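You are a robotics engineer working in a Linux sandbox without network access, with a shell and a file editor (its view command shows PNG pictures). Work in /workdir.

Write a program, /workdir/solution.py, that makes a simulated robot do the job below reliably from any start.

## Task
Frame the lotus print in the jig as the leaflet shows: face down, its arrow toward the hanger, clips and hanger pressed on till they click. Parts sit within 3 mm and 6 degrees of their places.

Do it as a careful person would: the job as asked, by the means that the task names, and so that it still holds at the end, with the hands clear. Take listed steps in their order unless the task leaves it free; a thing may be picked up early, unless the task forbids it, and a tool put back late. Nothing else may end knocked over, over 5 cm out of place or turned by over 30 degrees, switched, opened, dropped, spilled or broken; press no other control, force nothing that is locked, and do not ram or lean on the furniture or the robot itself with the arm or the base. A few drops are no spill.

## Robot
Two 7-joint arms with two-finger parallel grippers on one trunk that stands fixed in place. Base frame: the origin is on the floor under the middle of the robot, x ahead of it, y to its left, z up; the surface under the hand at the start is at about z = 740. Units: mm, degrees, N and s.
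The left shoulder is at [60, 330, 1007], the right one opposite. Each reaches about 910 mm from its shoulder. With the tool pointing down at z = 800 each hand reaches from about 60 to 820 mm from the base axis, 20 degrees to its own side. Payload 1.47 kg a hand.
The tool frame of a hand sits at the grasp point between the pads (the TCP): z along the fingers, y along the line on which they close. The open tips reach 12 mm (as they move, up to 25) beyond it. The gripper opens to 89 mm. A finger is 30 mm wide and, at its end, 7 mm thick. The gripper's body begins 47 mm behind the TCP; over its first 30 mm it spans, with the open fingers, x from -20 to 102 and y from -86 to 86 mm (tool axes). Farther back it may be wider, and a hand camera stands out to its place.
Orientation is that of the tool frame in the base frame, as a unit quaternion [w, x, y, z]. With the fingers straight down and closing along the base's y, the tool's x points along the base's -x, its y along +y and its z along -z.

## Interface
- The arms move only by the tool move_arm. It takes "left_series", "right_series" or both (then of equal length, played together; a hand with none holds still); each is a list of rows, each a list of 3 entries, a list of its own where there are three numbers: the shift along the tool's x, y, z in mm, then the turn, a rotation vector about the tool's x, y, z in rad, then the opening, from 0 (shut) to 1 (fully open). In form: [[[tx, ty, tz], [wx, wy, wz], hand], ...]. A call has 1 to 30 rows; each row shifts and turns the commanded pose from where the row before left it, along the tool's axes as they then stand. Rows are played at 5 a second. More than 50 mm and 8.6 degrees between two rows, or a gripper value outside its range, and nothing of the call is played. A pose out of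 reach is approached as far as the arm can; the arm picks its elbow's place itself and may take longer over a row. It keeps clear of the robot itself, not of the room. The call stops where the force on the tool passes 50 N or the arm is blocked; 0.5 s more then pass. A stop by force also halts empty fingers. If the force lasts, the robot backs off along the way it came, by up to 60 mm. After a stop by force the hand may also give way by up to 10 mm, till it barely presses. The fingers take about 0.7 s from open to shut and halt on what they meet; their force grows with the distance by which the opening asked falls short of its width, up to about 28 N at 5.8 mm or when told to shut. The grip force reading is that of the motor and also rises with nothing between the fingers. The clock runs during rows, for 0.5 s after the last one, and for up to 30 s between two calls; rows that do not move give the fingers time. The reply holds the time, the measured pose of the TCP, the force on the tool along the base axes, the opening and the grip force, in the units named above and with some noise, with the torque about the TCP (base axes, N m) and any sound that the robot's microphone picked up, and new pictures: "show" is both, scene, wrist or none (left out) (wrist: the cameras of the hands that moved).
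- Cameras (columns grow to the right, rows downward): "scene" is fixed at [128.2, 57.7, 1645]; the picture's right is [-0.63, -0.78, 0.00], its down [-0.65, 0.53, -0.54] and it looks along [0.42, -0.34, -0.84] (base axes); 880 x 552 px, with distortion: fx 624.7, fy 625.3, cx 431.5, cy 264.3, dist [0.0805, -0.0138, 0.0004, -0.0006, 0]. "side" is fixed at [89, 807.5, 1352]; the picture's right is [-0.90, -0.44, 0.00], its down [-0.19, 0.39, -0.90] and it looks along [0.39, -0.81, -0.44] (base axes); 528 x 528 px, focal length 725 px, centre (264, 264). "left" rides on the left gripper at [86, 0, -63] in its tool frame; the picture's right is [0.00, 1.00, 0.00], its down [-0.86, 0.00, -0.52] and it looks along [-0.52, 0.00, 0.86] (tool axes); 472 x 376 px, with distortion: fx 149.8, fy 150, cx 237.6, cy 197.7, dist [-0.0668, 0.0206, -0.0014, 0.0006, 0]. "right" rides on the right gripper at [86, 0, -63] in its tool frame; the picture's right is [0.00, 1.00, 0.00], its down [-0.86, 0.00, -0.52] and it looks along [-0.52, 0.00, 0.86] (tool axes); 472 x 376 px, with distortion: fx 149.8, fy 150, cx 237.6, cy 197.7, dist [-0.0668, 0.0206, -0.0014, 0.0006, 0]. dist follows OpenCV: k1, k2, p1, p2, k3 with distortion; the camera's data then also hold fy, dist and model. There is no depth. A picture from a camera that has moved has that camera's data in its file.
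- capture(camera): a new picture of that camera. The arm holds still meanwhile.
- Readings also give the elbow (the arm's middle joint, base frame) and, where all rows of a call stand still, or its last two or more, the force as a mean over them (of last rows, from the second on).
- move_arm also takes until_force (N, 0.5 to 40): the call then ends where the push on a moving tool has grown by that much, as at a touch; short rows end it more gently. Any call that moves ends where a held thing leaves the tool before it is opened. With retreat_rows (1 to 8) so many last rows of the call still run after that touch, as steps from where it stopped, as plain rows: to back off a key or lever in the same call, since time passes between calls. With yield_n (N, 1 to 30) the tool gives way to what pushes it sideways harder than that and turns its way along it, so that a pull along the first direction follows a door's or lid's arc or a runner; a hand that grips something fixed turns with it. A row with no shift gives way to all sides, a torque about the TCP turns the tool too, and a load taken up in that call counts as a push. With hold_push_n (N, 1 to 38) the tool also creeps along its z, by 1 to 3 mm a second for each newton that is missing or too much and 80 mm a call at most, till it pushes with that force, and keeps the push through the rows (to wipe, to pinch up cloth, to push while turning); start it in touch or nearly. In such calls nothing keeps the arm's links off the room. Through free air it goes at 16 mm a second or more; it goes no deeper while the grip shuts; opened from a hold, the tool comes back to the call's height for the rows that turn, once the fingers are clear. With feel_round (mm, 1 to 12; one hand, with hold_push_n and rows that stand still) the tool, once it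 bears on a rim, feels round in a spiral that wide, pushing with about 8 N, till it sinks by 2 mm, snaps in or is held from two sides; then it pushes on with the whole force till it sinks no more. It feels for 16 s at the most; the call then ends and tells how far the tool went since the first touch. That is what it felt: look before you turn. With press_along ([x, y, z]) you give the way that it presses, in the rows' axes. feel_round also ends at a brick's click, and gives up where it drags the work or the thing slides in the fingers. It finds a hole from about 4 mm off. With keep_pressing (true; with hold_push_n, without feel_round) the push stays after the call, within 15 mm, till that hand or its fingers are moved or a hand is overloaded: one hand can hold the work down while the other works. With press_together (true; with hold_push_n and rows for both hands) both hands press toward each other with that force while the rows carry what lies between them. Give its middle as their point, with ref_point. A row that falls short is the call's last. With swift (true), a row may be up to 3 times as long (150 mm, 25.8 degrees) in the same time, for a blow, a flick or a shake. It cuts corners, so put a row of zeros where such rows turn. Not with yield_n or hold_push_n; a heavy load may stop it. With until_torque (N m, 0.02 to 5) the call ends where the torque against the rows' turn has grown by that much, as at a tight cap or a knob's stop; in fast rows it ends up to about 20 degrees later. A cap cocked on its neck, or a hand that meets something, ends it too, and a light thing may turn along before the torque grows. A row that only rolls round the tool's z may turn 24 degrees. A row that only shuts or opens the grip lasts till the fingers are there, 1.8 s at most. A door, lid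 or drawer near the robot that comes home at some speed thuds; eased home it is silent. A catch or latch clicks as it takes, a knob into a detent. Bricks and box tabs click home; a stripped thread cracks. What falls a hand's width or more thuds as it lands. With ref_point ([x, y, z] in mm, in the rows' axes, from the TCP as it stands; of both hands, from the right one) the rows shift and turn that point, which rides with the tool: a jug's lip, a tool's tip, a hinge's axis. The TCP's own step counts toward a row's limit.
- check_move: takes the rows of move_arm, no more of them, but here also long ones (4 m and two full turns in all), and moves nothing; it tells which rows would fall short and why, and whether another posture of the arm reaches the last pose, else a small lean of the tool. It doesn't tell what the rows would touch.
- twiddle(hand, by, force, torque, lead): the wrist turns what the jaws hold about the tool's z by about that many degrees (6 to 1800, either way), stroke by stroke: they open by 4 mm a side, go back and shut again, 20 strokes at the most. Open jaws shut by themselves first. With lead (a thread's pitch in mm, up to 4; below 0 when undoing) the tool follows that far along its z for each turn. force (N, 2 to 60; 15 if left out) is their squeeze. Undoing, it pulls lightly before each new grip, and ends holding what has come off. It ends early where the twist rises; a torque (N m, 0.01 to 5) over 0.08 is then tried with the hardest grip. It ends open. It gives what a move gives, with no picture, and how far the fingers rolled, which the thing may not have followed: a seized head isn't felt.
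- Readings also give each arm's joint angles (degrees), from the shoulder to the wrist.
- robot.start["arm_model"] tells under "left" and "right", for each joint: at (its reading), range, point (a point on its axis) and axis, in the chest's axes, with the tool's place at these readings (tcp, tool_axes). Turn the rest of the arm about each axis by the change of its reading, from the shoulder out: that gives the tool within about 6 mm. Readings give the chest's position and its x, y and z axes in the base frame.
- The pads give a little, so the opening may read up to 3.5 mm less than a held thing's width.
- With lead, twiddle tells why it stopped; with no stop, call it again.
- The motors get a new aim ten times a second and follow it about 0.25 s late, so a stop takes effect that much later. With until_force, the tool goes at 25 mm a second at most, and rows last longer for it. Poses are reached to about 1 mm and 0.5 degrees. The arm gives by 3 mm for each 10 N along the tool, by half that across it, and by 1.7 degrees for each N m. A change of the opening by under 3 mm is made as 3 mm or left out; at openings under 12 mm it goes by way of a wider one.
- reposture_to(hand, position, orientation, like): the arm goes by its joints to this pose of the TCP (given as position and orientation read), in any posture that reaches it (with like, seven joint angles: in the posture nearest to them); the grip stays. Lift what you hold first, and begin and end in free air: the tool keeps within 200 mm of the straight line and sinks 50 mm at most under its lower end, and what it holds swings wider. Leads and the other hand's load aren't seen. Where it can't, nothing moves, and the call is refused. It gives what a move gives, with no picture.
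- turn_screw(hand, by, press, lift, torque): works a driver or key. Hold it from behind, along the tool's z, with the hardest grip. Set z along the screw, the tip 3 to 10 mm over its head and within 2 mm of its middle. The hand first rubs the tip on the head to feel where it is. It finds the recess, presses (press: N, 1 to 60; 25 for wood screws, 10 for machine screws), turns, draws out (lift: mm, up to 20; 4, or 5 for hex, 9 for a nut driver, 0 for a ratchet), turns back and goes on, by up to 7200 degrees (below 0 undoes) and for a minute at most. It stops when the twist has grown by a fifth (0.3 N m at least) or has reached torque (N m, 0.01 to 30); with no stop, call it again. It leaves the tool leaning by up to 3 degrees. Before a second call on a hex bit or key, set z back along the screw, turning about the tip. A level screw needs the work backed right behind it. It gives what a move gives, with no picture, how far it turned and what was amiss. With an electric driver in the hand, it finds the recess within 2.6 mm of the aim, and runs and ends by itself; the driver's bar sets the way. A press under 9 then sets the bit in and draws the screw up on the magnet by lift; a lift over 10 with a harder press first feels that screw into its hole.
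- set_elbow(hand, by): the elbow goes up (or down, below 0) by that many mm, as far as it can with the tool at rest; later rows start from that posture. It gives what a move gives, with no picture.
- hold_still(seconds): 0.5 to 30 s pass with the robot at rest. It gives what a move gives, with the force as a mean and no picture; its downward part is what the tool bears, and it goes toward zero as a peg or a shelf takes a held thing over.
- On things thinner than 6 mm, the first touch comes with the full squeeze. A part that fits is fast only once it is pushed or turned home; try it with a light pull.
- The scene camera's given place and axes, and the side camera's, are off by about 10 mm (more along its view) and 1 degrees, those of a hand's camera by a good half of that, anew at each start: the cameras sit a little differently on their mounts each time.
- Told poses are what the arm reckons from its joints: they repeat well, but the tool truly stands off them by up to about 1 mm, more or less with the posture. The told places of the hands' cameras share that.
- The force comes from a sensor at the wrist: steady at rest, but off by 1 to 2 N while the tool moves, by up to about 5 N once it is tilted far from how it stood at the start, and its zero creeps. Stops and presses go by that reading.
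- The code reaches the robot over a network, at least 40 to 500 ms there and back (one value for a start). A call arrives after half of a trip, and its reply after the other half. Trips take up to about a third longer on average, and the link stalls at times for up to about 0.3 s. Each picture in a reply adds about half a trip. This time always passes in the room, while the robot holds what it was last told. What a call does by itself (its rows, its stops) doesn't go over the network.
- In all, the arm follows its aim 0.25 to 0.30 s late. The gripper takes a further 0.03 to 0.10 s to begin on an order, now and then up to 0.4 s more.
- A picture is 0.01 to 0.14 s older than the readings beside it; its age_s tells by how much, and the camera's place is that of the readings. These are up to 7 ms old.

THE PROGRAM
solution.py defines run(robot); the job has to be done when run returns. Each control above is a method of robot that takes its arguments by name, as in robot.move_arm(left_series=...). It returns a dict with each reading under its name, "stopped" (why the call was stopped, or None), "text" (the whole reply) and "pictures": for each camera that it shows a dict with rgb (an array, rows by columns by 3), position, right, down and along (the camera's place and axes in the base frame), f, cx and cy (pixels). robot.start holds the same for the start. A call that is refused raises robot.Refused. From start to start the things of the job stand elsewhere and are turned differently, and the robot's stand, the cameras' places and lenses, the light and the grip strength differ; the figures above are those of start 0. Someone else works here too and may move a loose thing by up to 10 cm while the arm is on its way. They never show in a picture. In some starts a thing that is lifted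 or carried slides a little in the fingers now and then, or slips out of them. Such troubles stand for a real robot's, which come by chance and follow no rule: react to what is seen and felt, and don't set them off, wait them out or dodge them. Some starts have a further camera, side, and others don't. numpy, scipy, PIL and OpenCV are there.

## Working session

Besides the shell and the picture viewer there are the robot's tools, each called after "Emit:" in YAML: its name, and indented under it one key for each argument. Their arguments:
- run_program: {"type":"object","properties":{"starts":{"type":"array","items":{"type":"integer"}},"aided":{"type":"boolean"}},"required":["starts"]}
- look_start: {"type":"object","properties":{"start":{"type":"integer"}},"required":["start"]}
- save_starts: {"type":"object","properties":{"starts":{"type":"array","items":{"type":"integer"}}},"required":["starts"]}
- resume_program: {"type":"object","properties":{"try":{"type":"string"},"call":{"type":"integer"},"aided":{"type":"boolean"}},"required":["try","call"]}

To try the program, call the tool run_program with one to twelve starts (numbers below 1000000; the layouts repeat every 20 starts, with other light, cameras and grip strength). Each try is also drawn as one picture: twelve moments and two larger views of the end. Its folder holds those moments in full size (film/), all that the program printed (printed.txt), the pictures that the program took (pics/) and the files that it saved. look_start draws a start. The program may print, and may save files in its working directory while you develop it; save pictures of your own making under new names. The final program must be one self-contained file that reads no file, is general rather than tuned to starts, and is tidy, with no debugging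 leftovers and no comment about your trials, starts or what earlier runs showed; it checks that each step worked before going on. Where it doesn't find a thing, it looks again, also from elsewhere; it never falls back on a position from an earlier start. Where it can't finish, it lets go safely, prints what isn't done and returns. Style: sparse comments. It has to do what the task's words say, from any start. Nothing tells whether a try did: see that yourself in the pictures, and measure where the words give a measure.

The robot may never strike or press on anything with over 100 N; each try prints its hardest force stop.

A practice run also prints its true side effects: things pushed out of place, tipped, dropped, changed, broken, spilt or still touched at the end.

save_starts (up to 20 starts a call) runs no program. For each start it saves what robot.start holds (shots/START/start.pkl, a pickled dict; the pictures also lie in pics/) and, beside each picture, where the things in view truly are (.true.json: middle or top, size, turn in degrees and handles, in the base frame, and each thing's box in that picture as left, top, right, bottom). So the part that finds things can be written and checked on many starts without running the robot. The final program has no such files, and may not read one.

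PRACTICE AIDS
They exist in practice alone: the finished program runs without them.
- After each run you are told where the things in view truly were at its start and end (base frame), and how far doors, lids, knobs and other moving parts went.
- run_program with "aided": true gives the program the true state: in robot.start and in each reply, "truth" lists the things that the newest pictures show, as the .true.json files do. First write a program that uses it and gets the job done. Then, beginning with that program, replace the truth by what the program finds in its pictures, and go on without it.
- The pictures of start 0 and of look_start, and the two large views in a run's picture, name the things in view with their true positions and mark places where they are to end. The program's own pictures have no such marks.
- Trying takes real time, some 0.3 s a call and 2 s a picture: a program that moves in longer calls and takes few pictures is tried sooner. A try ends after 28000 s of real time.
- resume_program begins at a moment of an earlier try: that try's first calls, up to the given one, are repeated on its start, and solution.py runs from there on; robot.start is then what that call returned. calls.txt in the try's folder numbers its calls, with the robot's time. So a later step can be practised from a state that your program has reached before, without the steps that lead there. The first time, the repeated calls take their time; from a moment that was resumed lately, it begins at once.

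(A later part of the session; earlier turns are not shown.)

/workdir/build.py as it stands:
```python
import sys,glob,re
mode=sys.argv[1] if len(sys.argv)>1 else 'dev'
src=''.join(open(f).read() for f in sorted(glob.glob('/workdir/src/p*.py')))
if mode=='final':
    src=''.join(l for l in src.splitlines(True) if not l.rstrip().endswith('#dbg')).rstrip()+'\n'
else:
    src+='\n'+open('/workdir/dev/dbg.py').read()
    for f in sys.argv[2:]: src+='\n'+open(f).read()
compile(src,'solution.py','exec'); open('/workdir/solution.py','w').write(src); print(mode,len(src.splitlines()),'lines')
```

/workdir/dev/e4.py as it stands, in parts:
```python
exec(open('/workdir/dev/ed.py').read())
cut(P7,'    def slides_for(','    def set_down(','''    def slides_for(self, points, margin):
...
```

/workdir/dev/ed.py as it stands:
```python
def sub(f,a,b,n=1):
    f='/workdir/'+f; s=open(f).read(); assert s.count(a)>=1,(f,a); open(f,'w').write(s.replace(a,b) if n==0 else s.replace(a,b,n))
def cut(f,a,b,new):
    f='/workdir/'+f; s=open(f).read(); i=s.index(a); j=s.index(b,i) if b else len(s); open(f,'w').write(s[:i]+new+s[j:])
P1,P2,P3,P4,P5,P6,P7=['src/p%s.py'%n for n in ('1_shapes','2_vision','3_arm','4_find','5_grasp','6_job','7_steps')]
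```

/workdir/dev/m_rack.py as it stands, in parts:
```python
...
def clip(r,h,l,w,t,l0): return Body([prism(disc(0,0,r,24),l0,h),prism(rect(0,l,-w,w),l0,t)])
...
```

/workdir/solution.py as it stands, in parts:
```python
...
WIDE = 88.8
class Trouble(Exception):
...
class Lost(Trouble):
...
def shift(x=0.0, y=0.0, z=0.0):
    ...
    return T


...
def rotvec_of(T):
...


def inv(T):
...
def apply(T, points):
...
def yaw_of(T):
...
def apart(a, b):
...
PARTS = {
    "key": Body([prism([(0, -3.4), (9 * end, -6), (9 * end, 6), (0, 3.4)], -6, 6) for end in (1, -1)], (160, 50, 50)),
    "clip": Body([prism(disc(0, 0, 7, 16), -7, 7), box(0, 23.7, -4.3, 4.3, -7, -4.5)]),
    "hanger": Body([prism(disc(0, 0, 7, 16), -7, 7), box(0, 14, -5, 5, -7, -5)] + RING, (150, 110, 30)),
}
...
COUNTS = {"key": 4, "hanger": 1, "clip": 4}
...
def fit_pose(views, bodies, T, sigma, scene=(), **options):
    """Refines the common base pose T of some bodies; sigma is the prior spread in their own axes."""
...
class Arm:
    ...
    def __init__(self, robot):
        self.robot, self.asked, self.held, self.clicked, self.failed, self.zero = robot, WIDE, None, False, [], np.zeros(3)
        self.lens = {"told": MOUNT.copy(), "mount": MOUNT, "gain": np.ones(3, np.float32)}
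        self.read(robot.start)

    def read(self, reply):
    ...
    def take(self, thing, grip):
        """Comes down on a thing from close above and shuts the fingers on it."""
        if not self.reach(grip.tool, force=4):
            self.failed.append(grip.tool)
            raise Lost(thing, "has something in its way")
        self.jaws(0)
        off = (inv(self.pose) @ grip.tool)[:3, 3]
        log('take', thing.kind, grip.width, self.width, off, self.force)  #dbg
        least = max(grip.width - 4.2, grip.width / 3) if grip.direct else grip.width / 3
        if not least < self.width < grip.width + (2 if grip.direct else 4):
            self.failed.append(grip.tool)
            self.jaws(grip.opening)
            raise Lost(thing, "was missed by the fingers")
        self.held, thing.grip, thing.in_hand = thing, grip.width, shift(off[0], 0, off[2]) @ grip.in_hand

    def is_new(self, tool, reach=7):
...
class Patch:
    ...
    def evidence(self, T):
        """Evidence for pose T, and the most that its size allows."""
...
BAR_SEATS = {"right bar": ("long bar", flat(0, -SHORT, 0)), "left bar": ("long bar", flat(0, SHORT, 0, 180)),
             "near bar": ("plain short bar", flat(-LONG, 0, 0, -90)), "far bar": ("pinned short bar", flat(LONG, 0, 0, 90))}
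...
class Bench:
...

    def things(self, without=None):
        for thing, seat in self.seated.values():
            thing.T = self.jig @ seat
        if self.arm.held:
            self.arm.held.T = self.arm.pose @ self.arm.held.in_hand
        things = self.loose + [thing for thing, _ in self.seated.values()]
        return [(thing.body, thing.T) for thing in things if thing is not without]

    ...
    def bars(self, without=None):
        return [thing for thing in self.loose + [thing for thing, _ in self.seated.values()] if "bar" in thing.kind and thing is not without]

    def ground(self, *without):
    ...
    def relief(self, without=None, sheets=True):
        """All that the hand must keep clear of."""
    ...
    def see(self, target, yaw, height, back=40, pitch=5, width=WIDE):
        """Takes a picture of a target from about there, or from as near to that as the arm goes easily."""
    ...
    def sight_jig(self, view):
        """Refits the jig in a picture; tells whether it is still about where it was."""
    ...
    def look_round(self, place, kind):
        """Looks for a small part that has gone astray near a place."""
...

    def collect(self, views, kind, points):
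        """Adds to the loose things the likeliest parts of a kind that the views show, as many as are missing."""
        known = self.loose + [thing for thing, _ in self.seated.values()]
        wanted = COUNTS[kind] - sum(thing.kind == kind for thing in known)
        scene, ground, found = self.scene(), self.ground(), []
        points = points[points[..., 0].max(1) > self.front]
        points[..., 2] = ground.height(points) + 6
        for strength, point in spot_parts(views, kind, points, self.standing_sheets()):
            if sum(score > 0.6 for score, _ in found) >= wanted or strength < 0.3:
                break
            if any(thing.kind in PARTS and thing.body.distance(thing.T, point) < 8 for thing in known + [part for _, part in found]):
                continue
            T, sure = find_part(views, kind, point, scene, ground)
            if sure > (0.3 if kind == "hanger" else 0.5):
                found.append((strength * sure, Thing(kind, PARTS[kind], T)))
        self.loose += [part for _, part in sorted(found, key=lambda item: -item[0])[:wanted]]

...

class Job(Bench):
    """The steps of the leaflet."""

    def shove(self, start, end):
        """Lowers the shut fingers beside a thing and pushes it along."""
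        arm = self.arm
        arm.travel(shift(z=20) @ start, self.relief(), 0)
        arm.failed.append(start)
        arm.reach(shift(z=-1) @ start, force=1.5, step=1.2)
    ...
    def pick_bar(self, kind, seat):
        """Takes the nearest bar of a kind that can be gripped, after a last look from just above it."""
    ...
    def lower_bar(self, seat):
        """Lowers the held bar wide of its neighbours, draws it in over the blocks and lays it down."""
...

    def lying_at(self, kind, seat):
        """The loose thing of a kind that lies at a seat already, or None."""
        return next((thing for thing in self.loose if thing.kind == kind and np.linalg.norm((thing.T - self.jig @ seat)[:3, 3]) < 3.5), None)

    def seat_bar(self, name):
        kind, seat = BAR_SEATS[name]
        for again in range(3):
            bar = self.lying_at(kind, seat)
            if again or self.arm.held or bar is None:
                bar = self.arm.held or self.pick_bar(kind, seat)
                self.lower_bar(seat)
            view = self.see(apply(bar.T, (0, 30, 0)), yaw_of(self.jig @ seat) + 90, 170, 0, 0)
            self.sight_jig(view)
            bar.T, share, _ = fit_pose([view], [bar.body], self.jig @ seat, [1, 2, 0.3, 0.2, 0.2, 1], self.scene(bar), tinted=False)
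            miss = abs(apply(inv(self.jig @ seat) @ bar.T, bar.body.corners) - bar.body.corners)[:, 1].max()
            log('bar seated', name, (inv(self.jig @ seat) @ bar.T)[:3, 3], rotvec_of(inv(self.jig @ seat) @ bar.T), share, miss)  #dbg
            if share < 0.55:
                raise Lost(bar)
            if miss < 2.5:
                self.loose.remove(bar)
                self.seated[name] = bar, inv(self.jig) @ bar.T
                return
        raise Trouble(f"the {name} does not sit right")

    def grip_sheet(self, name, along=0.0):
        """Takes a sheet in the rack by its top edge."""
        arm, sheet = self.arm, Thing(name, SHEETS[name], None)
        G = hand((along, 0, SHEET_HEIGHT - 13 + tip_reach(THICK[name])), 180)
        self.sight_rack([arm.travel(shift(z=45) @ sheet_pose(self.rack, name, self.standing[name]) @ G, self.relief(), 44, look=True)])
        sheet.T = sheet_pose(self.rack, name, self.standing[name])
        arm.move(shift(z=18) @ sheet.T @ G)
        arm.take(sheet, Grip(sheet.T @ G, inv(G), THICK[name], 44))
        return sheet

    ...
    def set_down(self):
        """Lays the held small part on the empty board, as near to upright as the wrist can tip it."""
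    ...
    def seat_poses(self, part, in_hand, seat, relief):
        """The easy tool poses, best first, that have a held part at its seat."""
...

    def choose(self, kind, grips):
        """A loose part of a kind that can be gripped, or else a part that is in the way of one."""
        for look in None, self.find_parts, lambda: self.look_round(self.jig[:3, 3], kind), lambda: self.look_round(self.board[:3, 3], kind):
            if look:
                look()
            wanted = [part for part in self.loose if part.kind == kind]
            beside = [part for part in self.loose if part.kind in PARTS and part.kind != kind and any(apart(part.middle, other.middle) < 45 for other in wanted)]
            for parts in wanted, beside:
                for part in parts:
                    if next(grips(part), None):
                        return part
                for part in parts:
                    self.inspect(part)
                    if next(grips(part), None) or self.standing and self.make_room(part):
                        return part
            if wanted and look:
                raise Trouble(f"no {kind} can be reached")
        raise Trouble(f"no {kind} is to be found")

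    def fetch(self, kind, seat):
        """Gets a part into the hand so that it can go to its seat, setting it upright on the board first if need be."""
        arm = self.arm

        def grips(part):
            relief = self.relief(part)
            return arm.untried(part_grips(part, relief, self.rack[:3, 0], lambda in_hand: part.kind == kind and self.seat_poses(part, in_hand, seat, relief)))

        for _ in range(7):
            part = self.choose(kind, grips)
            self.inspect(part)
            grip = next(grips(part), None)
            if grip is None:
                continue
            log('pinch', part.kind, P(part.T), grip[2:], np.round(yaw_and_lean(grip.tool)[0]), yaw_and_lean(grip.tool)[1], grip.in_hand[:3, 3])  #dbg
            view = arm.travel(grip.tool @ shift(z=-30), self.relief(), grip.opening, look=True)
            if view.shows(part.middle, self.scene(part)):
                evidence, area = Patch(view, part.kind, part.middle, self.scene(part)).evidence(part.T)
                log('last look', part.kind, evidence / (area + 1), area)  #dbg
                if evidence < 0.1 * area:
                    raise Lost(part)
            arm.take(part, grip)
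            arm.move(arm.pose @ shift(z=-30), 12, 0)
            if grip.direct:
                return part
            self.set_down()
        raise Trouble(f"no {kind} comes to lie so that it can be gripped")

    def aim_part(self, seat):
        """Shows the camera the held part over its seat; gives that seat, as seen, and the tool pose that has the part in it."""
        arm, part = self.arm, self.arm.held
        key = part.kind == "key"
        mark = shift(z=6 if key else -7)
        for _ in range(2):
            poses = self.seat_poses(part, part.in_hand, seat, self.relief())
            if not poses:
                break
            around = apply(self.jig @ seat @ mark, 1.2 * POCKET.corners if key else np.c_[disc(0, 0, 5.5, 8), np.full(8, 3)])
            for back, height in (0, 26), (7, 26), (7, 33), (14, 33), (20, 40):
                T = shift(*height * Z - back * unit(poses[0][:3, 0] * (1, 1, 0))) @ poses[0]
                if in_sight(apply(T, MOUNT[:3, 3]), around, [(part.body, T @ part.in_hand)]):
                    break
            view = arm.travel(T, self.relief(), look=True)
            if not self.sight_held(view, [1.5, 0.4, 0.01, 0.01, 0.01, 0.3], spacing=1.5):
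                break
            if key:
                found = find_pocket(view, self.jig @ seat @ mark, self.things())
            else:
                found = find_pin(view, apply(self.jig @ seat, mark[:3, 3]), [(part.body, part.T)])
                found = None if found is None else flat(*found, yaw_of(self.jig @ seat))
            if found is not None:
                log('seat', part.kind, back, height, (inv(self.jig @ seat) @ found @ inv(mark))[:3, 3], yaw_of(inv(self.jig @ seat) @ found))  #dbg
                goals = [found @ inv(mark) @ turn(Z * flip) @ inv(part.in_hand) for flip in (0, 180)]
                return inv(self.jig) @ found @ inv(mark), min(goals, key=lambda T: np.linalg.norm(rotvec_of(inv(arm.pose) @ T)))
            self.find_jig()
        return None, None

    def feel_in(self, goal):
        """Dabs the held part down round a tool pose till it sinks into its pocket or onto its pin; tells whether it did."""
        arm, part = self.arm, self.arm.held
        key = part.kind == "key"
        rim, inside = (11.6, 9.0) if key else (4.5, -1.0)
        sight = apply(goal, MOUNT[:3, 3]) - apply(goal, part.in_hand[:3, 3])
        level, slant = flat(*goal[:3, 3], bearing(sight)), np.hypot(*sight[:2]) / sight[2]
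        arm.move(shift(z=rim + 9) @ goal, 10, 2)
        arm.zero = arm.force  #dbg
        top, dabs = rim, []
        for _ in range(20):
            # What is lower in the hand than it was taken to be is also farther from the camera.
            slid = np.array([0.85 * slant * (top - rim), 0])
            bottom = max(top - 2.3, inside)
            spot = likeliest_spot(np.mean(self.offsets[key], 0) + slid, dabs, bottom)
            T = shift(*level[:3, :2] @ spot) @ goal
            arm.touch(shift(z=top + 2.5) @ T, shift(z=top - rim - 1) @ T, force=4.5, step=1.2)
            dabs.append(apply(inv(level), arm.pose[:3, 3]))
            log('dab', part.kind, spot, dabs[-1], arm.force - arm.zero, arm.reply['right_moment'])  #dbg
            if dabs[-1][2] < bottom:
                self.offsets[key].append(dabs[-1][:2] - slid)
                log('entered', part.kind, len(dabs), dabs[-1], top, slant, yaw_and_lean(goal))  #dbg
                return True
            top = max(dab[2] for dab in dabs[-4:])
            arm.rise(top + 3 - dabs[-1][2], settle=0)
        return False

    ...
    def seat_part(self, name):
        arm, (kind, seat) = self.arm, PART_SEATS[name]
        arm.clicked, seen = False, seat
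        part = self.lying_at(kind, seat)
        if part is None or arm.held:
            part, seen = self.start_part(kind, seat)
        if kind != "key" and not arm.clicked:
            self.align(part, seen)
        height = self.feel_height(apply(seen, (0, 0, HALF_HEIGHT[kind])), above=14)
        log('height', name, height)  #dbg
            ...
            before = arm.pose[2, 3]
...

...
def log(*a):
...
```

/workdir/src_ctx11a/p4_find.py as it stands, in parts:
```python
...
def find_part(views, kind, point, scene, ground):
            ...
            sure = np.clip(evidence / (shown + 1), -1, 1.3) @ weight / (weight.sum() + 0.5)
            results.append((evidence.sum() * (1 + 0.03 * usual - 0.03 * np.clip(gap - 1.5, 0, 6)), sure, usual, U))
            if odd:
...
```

```bash
cd /workdir; cat > /tmp/e.py <<'EOF'
exec(open('/workdir/dev/ed.py').read())
sub(P4,"""            results.append((evidence.sum() * (1 + 0.03 * usual - 0.03 * np.clip(gap - 1.5, 0, 6)), sure, usual, U))""",
"""            # Blur rounds the outline of a key on its side till it looks like the waisted one.
            favour = 0.03 * usual * (3 if kind == "key" and abs(U[2, 1]) > 0.9 else 1) - 0.03 * np.clip(gap - 1.5, 0, 6)
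            results.append((evidence.sum() * (1 + favour), sure, usual, U))""")
sub(P3,"""self.robot, self.asked, self.held, self.clicked, self.failed, self.zero = robot, WIDE, None, False, [], np.zeros(3)""",
"""self.robot, self.asked, self.held, self.failed, self.zero = robot, WIDE, None, [], np.zeros(3)
        self.clicked = self.has_taken = False""")
sub(P3,"""        self.held, thing.grip, thing.in_hand = thing, grip.width, shift(off[0], 0, off[2]) @ grip.in_hand
""","""        self.held, self.has_taken = thing, True
        thing.grip, thing.in_hand = grip.width, shift(off[0], 0, off[2]) @ grip.in_hand
""")
cut(P7,"    def lying_at(self, kind, seat):","    def grip_sheet(",'''    def lying_at(self, kind, seat):
        """A loose thing that seems to have come down in its seat, or None. That is believed once for each thing taken."""
        for thing in self.loose if self.arm.has_taken and not self.arm.held else ():
            off = inv(self.jig @ seat) @ thing.T
            miss = corner_miss(thing.body, off) if "bar" in kind else abs(off[:3, 3])
            if thing.kind == kind and (miss < ((6, 6, 9) if kind == "key" else (3.5, 2.5, 3.5))).all():
                self.arm.has_taken = False
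                return thing
        return None

    def seat_bar(self, name):
        kind, seat = BAR_SEATS[name]
        for again in range(3):
            bar = None if again else self.lying_at(kind, seat)
            if bar is None:
                bar = self.arm.held or self.pick_bar(kind, seat)
                self.lower_bar(seat)
            view = self.see(apply(bar.T, (0, 30, 0)), yaw_of(self.jig @ seat) + 90, 170, 0, 0)
            self.sight_jig(view)
            fits = [fit_pose([view], [bar.body], T, [1, 2, 0.3, 0.2, 0.2, 1], self.scene(bar), tinted=False) for T in (self.jig @ seat, bar.T)]
            bar.T, share, _ = fits[int(fits[1][1] > fits[0][1] + 0.05)]
            miss = corner_miss(bar.body, inv(self.jig @ seat) @ bar.T)[1]
            log('bar seated', name, (inv(self.jig @ seat) @ bar.T)[:3, 3], rotvec_of(inv(self.jig @ seat) @ bar.T), share, miss, fits[0][1], fits[1][1])  #dbg
            if share < 0.55:
                raise Lost(bar)
            if miss < 2.5:
                self.loose.remove(bar)
                self.seated[name] = bar, inv(self.jig) @ bar.T
                return
        raise Trouble(f"the {name} does not sit right")

''')
sub(P7,"""class Job(Bench):""",'''def corner_miss(body, off):
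    """How far a body's corners are shifted by a pose, at most, along each axis."""
    return abs(apply(off, body.corners) - body.corners).max(0)


class Job(Bench):''')
sub(P7,"""        if part is None or arm.held:
            part, seen""","""        if part is None:
            part, seen""")
cut(P7,"    def choose(self, kind, grips):","                for part in parts:\n                    if next(grips",'''    def choose(self, kind, seat, grips):
        """The loose part to take next: one that is in the way at the seat, one of the kind, or one that is in the way of these."""
        for look in None, self.find_parts, lambda: self.look_round(self.jig[:3, 3], kind), lambda: self.look_round(self.board[:3, 3], kind):
            if look:
                look()
            small = [part for part in self.loose if part.kind in PARTS]
            at_seat = [part for part in small if apart(part.middle, apply(self.jig, seat[:3, 3])) < 42]
            wanted = [part for part in small if part.kind == kind]
            beside = [part for part in small if part.kind != kind and any(apart(part.middle, other.middle) < 45 for other in wanted)]
            for parts in at_seat, wanted, beside:
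''')
sub(P7,"part = self.choose(kind, grips)","part = self.choose(kind, seat, grips)")
sub(P7,"""        for _ in range(2):
            poses = self.seat_poses(part, part.in_hand, seat, self.relief())""","""        for first in 0, 2:
            poses = self.seat_poses(part, part.in_hand, seat, self.relief())""")
sub(P7,"for back, height in (0, 26), (7, 26), (7, 33), (14, 33), (20, 40):","for back, height in ((0, 26), (7, 26), (7, 33), (14, 33), (20, 40))[first:]:")
sub(P7,"""            if dabs[-1][2] < bottom:
""","""            if dabs[-1][2] > rim + 5.5:
                break
            if dabs[-1][2] < bottom:
""")
sub(P7,"""        self.set_down()
        raise Trouble(f"the {kind} does not find its place")""","""        self.set_down()
        if self.missing(kind):
            self.look_round(apply(self.jig, seat[:3, 3]), kind)
        raise Trouble(f"the {kind} does not find its place")""")
sub(P6,"""    def collect(self, views, kind, points):""",'''    def missing(self, kind):
        """How many small parts of a kind have not been found."""
        return COUNTS[kind] - sum(thing.kind == kind for thing in self.all_things())

    def collect(self, views, kind, points):''')
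sub(P6,"""        known = self.loose + [thing for thing, _ in self.seated.values()]
        wanted = COUNTS[kind] - sum(thing.kind == kind for thing in known)
        scene, ground, found = self.scene(), self.ground(), []""","""        wanted, scene, ground, found = self.missing(kind), self.scene(), self.ground(), []""")
sub(P6,"for thing in known + [part for _, part in found]","for thing in self.all_things() + [part for _, part in found]")
sub(P6,"""    def things(self, without=None):""","""    def all_things(self):
        return self.loose + [thing for thing, _ in self.seated.values()]

    def things(self, without=None):""")
sub(P6,"""        things = self.loose + [thing for thing, _ in self.seated.values()]
        return [(thing.body, thing.T) for thing in things if thing is not without]""","""        return [(thing.body, thing.T) for thing in self.all_things() if thing is not without]""")
sub(P6,"""[thing for thing in self.loose + [thing for thing, _ in self.seated.values()] if "bar" """,'''[thing for thing in self.all_things() if "bar" ''')
sub(P6,"""for thing in self.loose + [thing for thing, _ in self.seated.values()]
                  if thing is not without""","""for thing in self.all_things()
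                  if thing is not without""")
EOF
python3 /tmp/e.py && python3 build.py dev && python3 -m pyflakes solution.py | head; diff <(cat src_ctx11a/p*.py) <(cat src/p*.py) | head -150
```

```text
dev 2427 lines
570c570,571
<         self.robot, self.asked, self.held, self.clicked, self.failed, self.zero = robot, WIDE, None, False, [], np.zeros(3)
---
>         self.robot, self.asked, self.held, self.failed, self.zero = robot, WIDE, None, [], np.zeros(3)
>         self.clicked = self.has_taken = False
713c714,715
<         self.held, thing.grip, thing.in_hand = thing, grip.width, shift(off[0], 0, off[2]) @ grip.in_hand
---
>         self.held, self.has_taken = thing, True
>         thing.grip, thing.in_hand = grip.width, shift(off[0], 0, off[2]) @ grip.in_hand
1157c1159,1161
<             results.append((evidence.sum() * (1 + 0.03 * usual - 0.03 * np.clip(gap - 1.5, 0, 6)), sure, usual, U))
---
>             # Blur rounds the outline of a key on its side till it looks like the waisted one.
>             favour = 0.03 * usual * (3 if kind == "key" and abs(U[2, 1]) > 0.9 else 1) - 0.03 * np.clip(gap - 1.5, 0, 6)
>             results.append((evidence.sum() * (1 + favour), sure, usual, U))
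1378a1383,1385
>     def all_things(self):
>         return self.loose + [thing for thing, _ in self.seated.values()]
> 
1384,1385c1391
<         things = self.loose + [thing for thing, _ in self.seated.values()]
<         return [(thing.body, thing.T) for thing in things if thing is not without]
---
>         return [(thing.body, thing.T) for thing in self.all_things() if thing is not without]
1395c1401
<         return [thing for thing in self.loose + [thing for thing, _ in self.seated.values()] if "bar" in thing.kind and thing is not without]
---
>         return [thing for thing in self.all_things() if "bar" in thing.kind and thing is not without]
1408c1414
<         scene += [(PIN, thing.T @ shift(x, PIN_INSET, BAR_HEIGHT)) for thing in self.loose + [thing for thing, _ in self.seated.values()]
---
>         scene += [(PIN, thing.T @ shift(x, PIN_INSET, BAR_HEIGHT)) for thing in self.all_things()
1605a1612,1615
>     def missing(self, kind):
>         """How many small parts of a kind have not been found."""
>         return COUNTS[kind] - sum(thing.kind == kind for thing in self.all_things())
> 
1608,1610c1618
<         known = self.loose + [thing for thing, _ in self.seated.values()]
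<         wanted = COUNTS[kind] - sum(thing.kind == kind for thing in known)
<         scene, ground, found = self.scene(), self.ground(), []
---
>         wanted, scene, ground, found = self.missing(kind), self.scene(), self.ground(), []
1616c1624
<             if any(thing.kind in PARTS and thing.body.distance(thing.T, point) < 8 for thing in known + [part for _, part in found]):
---
>             if any(thing.kind in PARTS and thing.body.distance(thing.T, point) < 8 for thing in self.all_things() + [part for _, part in found]):
1655a1664,1668
> def corner_miss(body, off):
>     """How far a body's corners are shifted by a pose, at most, along each axis."""
>     return abs(apply(off, body.corners) - body.corners).max(0)
> 
> 
1762,1763c1775,1782
<         """The loose thing of a kind that lies at a seat already, or None."""
<         return next((thing for thing in self.loose if thing.kind == kind and np.linalg.norm((thing.T - self.jig @ seat)[:3, 3]) < 3.5), None)
---
>         """A loose thing that seems to have come down in its seat, or None. That is believed once for each thing taken."""
>         for thing in self.loose if self.arm.has_taken and not self.arm.held else ():
>             off = inv(self.jig @ seat) @ thing.T
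>             miss = corner_miss(thing.body, off) if "bar" in kind else abs(off[:3, 3])
>             if thing.kind == kind and (miss < ((6, 6, 9) if kind == "key" else (3.5, 2.5, 3.5))).all():
>                 self.arm.has_taken = False
>                 return thing
>         return None
1768,1769c1787,1788
<             bar = self.lying_at(kind, seat)
<             if again or self.arm.held or bar is None:
---
>             bar = None if again else self.lying_at(kind, seat)
>             if bar is None:
1774,1776c1793,1796
<             bar.T, share, _ = fit_pose([view], [bar.body], self.jig @ seat, [1, 2, 0.3, 0.2, 0.2, 1], self.scene(bar), tinted=False)
<             miss = abs(apply(inv(self.jig @ seat) @ bar.T, bar.body.corners) - bar.body.corners)[:, 1].max()
<             log('bar seated', name, (inv(self.jig @ seat) @ bar.T)[:3, 3], rotvec_of(inv(self.jig @ seat) @ bar.T), share, miss)  #dbg
---
>             fits = [fit_pose([view], [bar.body], T, [1, 2, 0.3, 0.2, 0.2, 1], self.scene(bar), tinted=False) for T in (self.jig @ seat, bar.T)]
>             bar.T, share, _ = fits[int(fits[1][1] > fits[0][1] + 0.05)]
>             miss = corner_miss(bar.body, inv(self.jig @ seat) @ bar.T)[1]
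>             log('bar seated', name, (inv(self.jig @ seat) @ bar.T)[:3, 3], rotvec_of(inv(self.jig @ seat) @ bar.T), share, miss, fits[0][1], fits[1][1])  #dbg
1905,1906c1925,1926
<     def choose(self, kind, grips):
<         """A loose part of a kind that can be gripped, or else a part that is in the way of one."""
---
>     def choose(self, kind, seat, grips):
>         """The loose part to take next: one that is in the way at the seat, one of the kind, or one that is in the way of these."""
1910,1912c1930,1934
<             wanted = [part for part in self.loose if part.kind == kind]
<             beside = [part for part in self.loose if part.kind in PARTS and part.kind != kind and any(apart(part.middle, other.middle) < 45 for other in wanted)]
<             for parts in wanted, beside:
---
>             small = [part for part in self.loose if part.kind in PARTS]
>             at_seat = [part for part in small if apart(part.middle, apply(self.jig, seat[:3, 3])) < 42]
>             wanted = [part for part in small if part.kind == kind]
>             beside = [part for part in small if part.kind != kind and any(apart(part.middle, other.middle) < 45 for other in wanted)]
>             for parts in at_seat, wanted, beside:
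1933c1955
<             part = self.choose(kind, grips)
---
>             part = self.choose(kind, seat, grips)
1957c1979
<         for _ in range(2):
---
>         for first in 0, 2:
1962c1984
<             for back, height in (0, 26), (7, 26), (7, 33), (14, 33), (20, 40):
---
>             for back, height in ((0, 26), (7, 26), (7, 33), (14, 33), (20, 40))[first:]:
1999a2022,2023
>             if dabs[-1][2] > rim + 5.5:
>                 break
2042a2067,2068
>         if self.missing(kind):
>             self.look_round(apply(self.jig, seat[:3, 3]), kind)
2060c2086
<         if part is None or arm.held:
---
>         if part is None:
python3.13: No module named pyflakes
```

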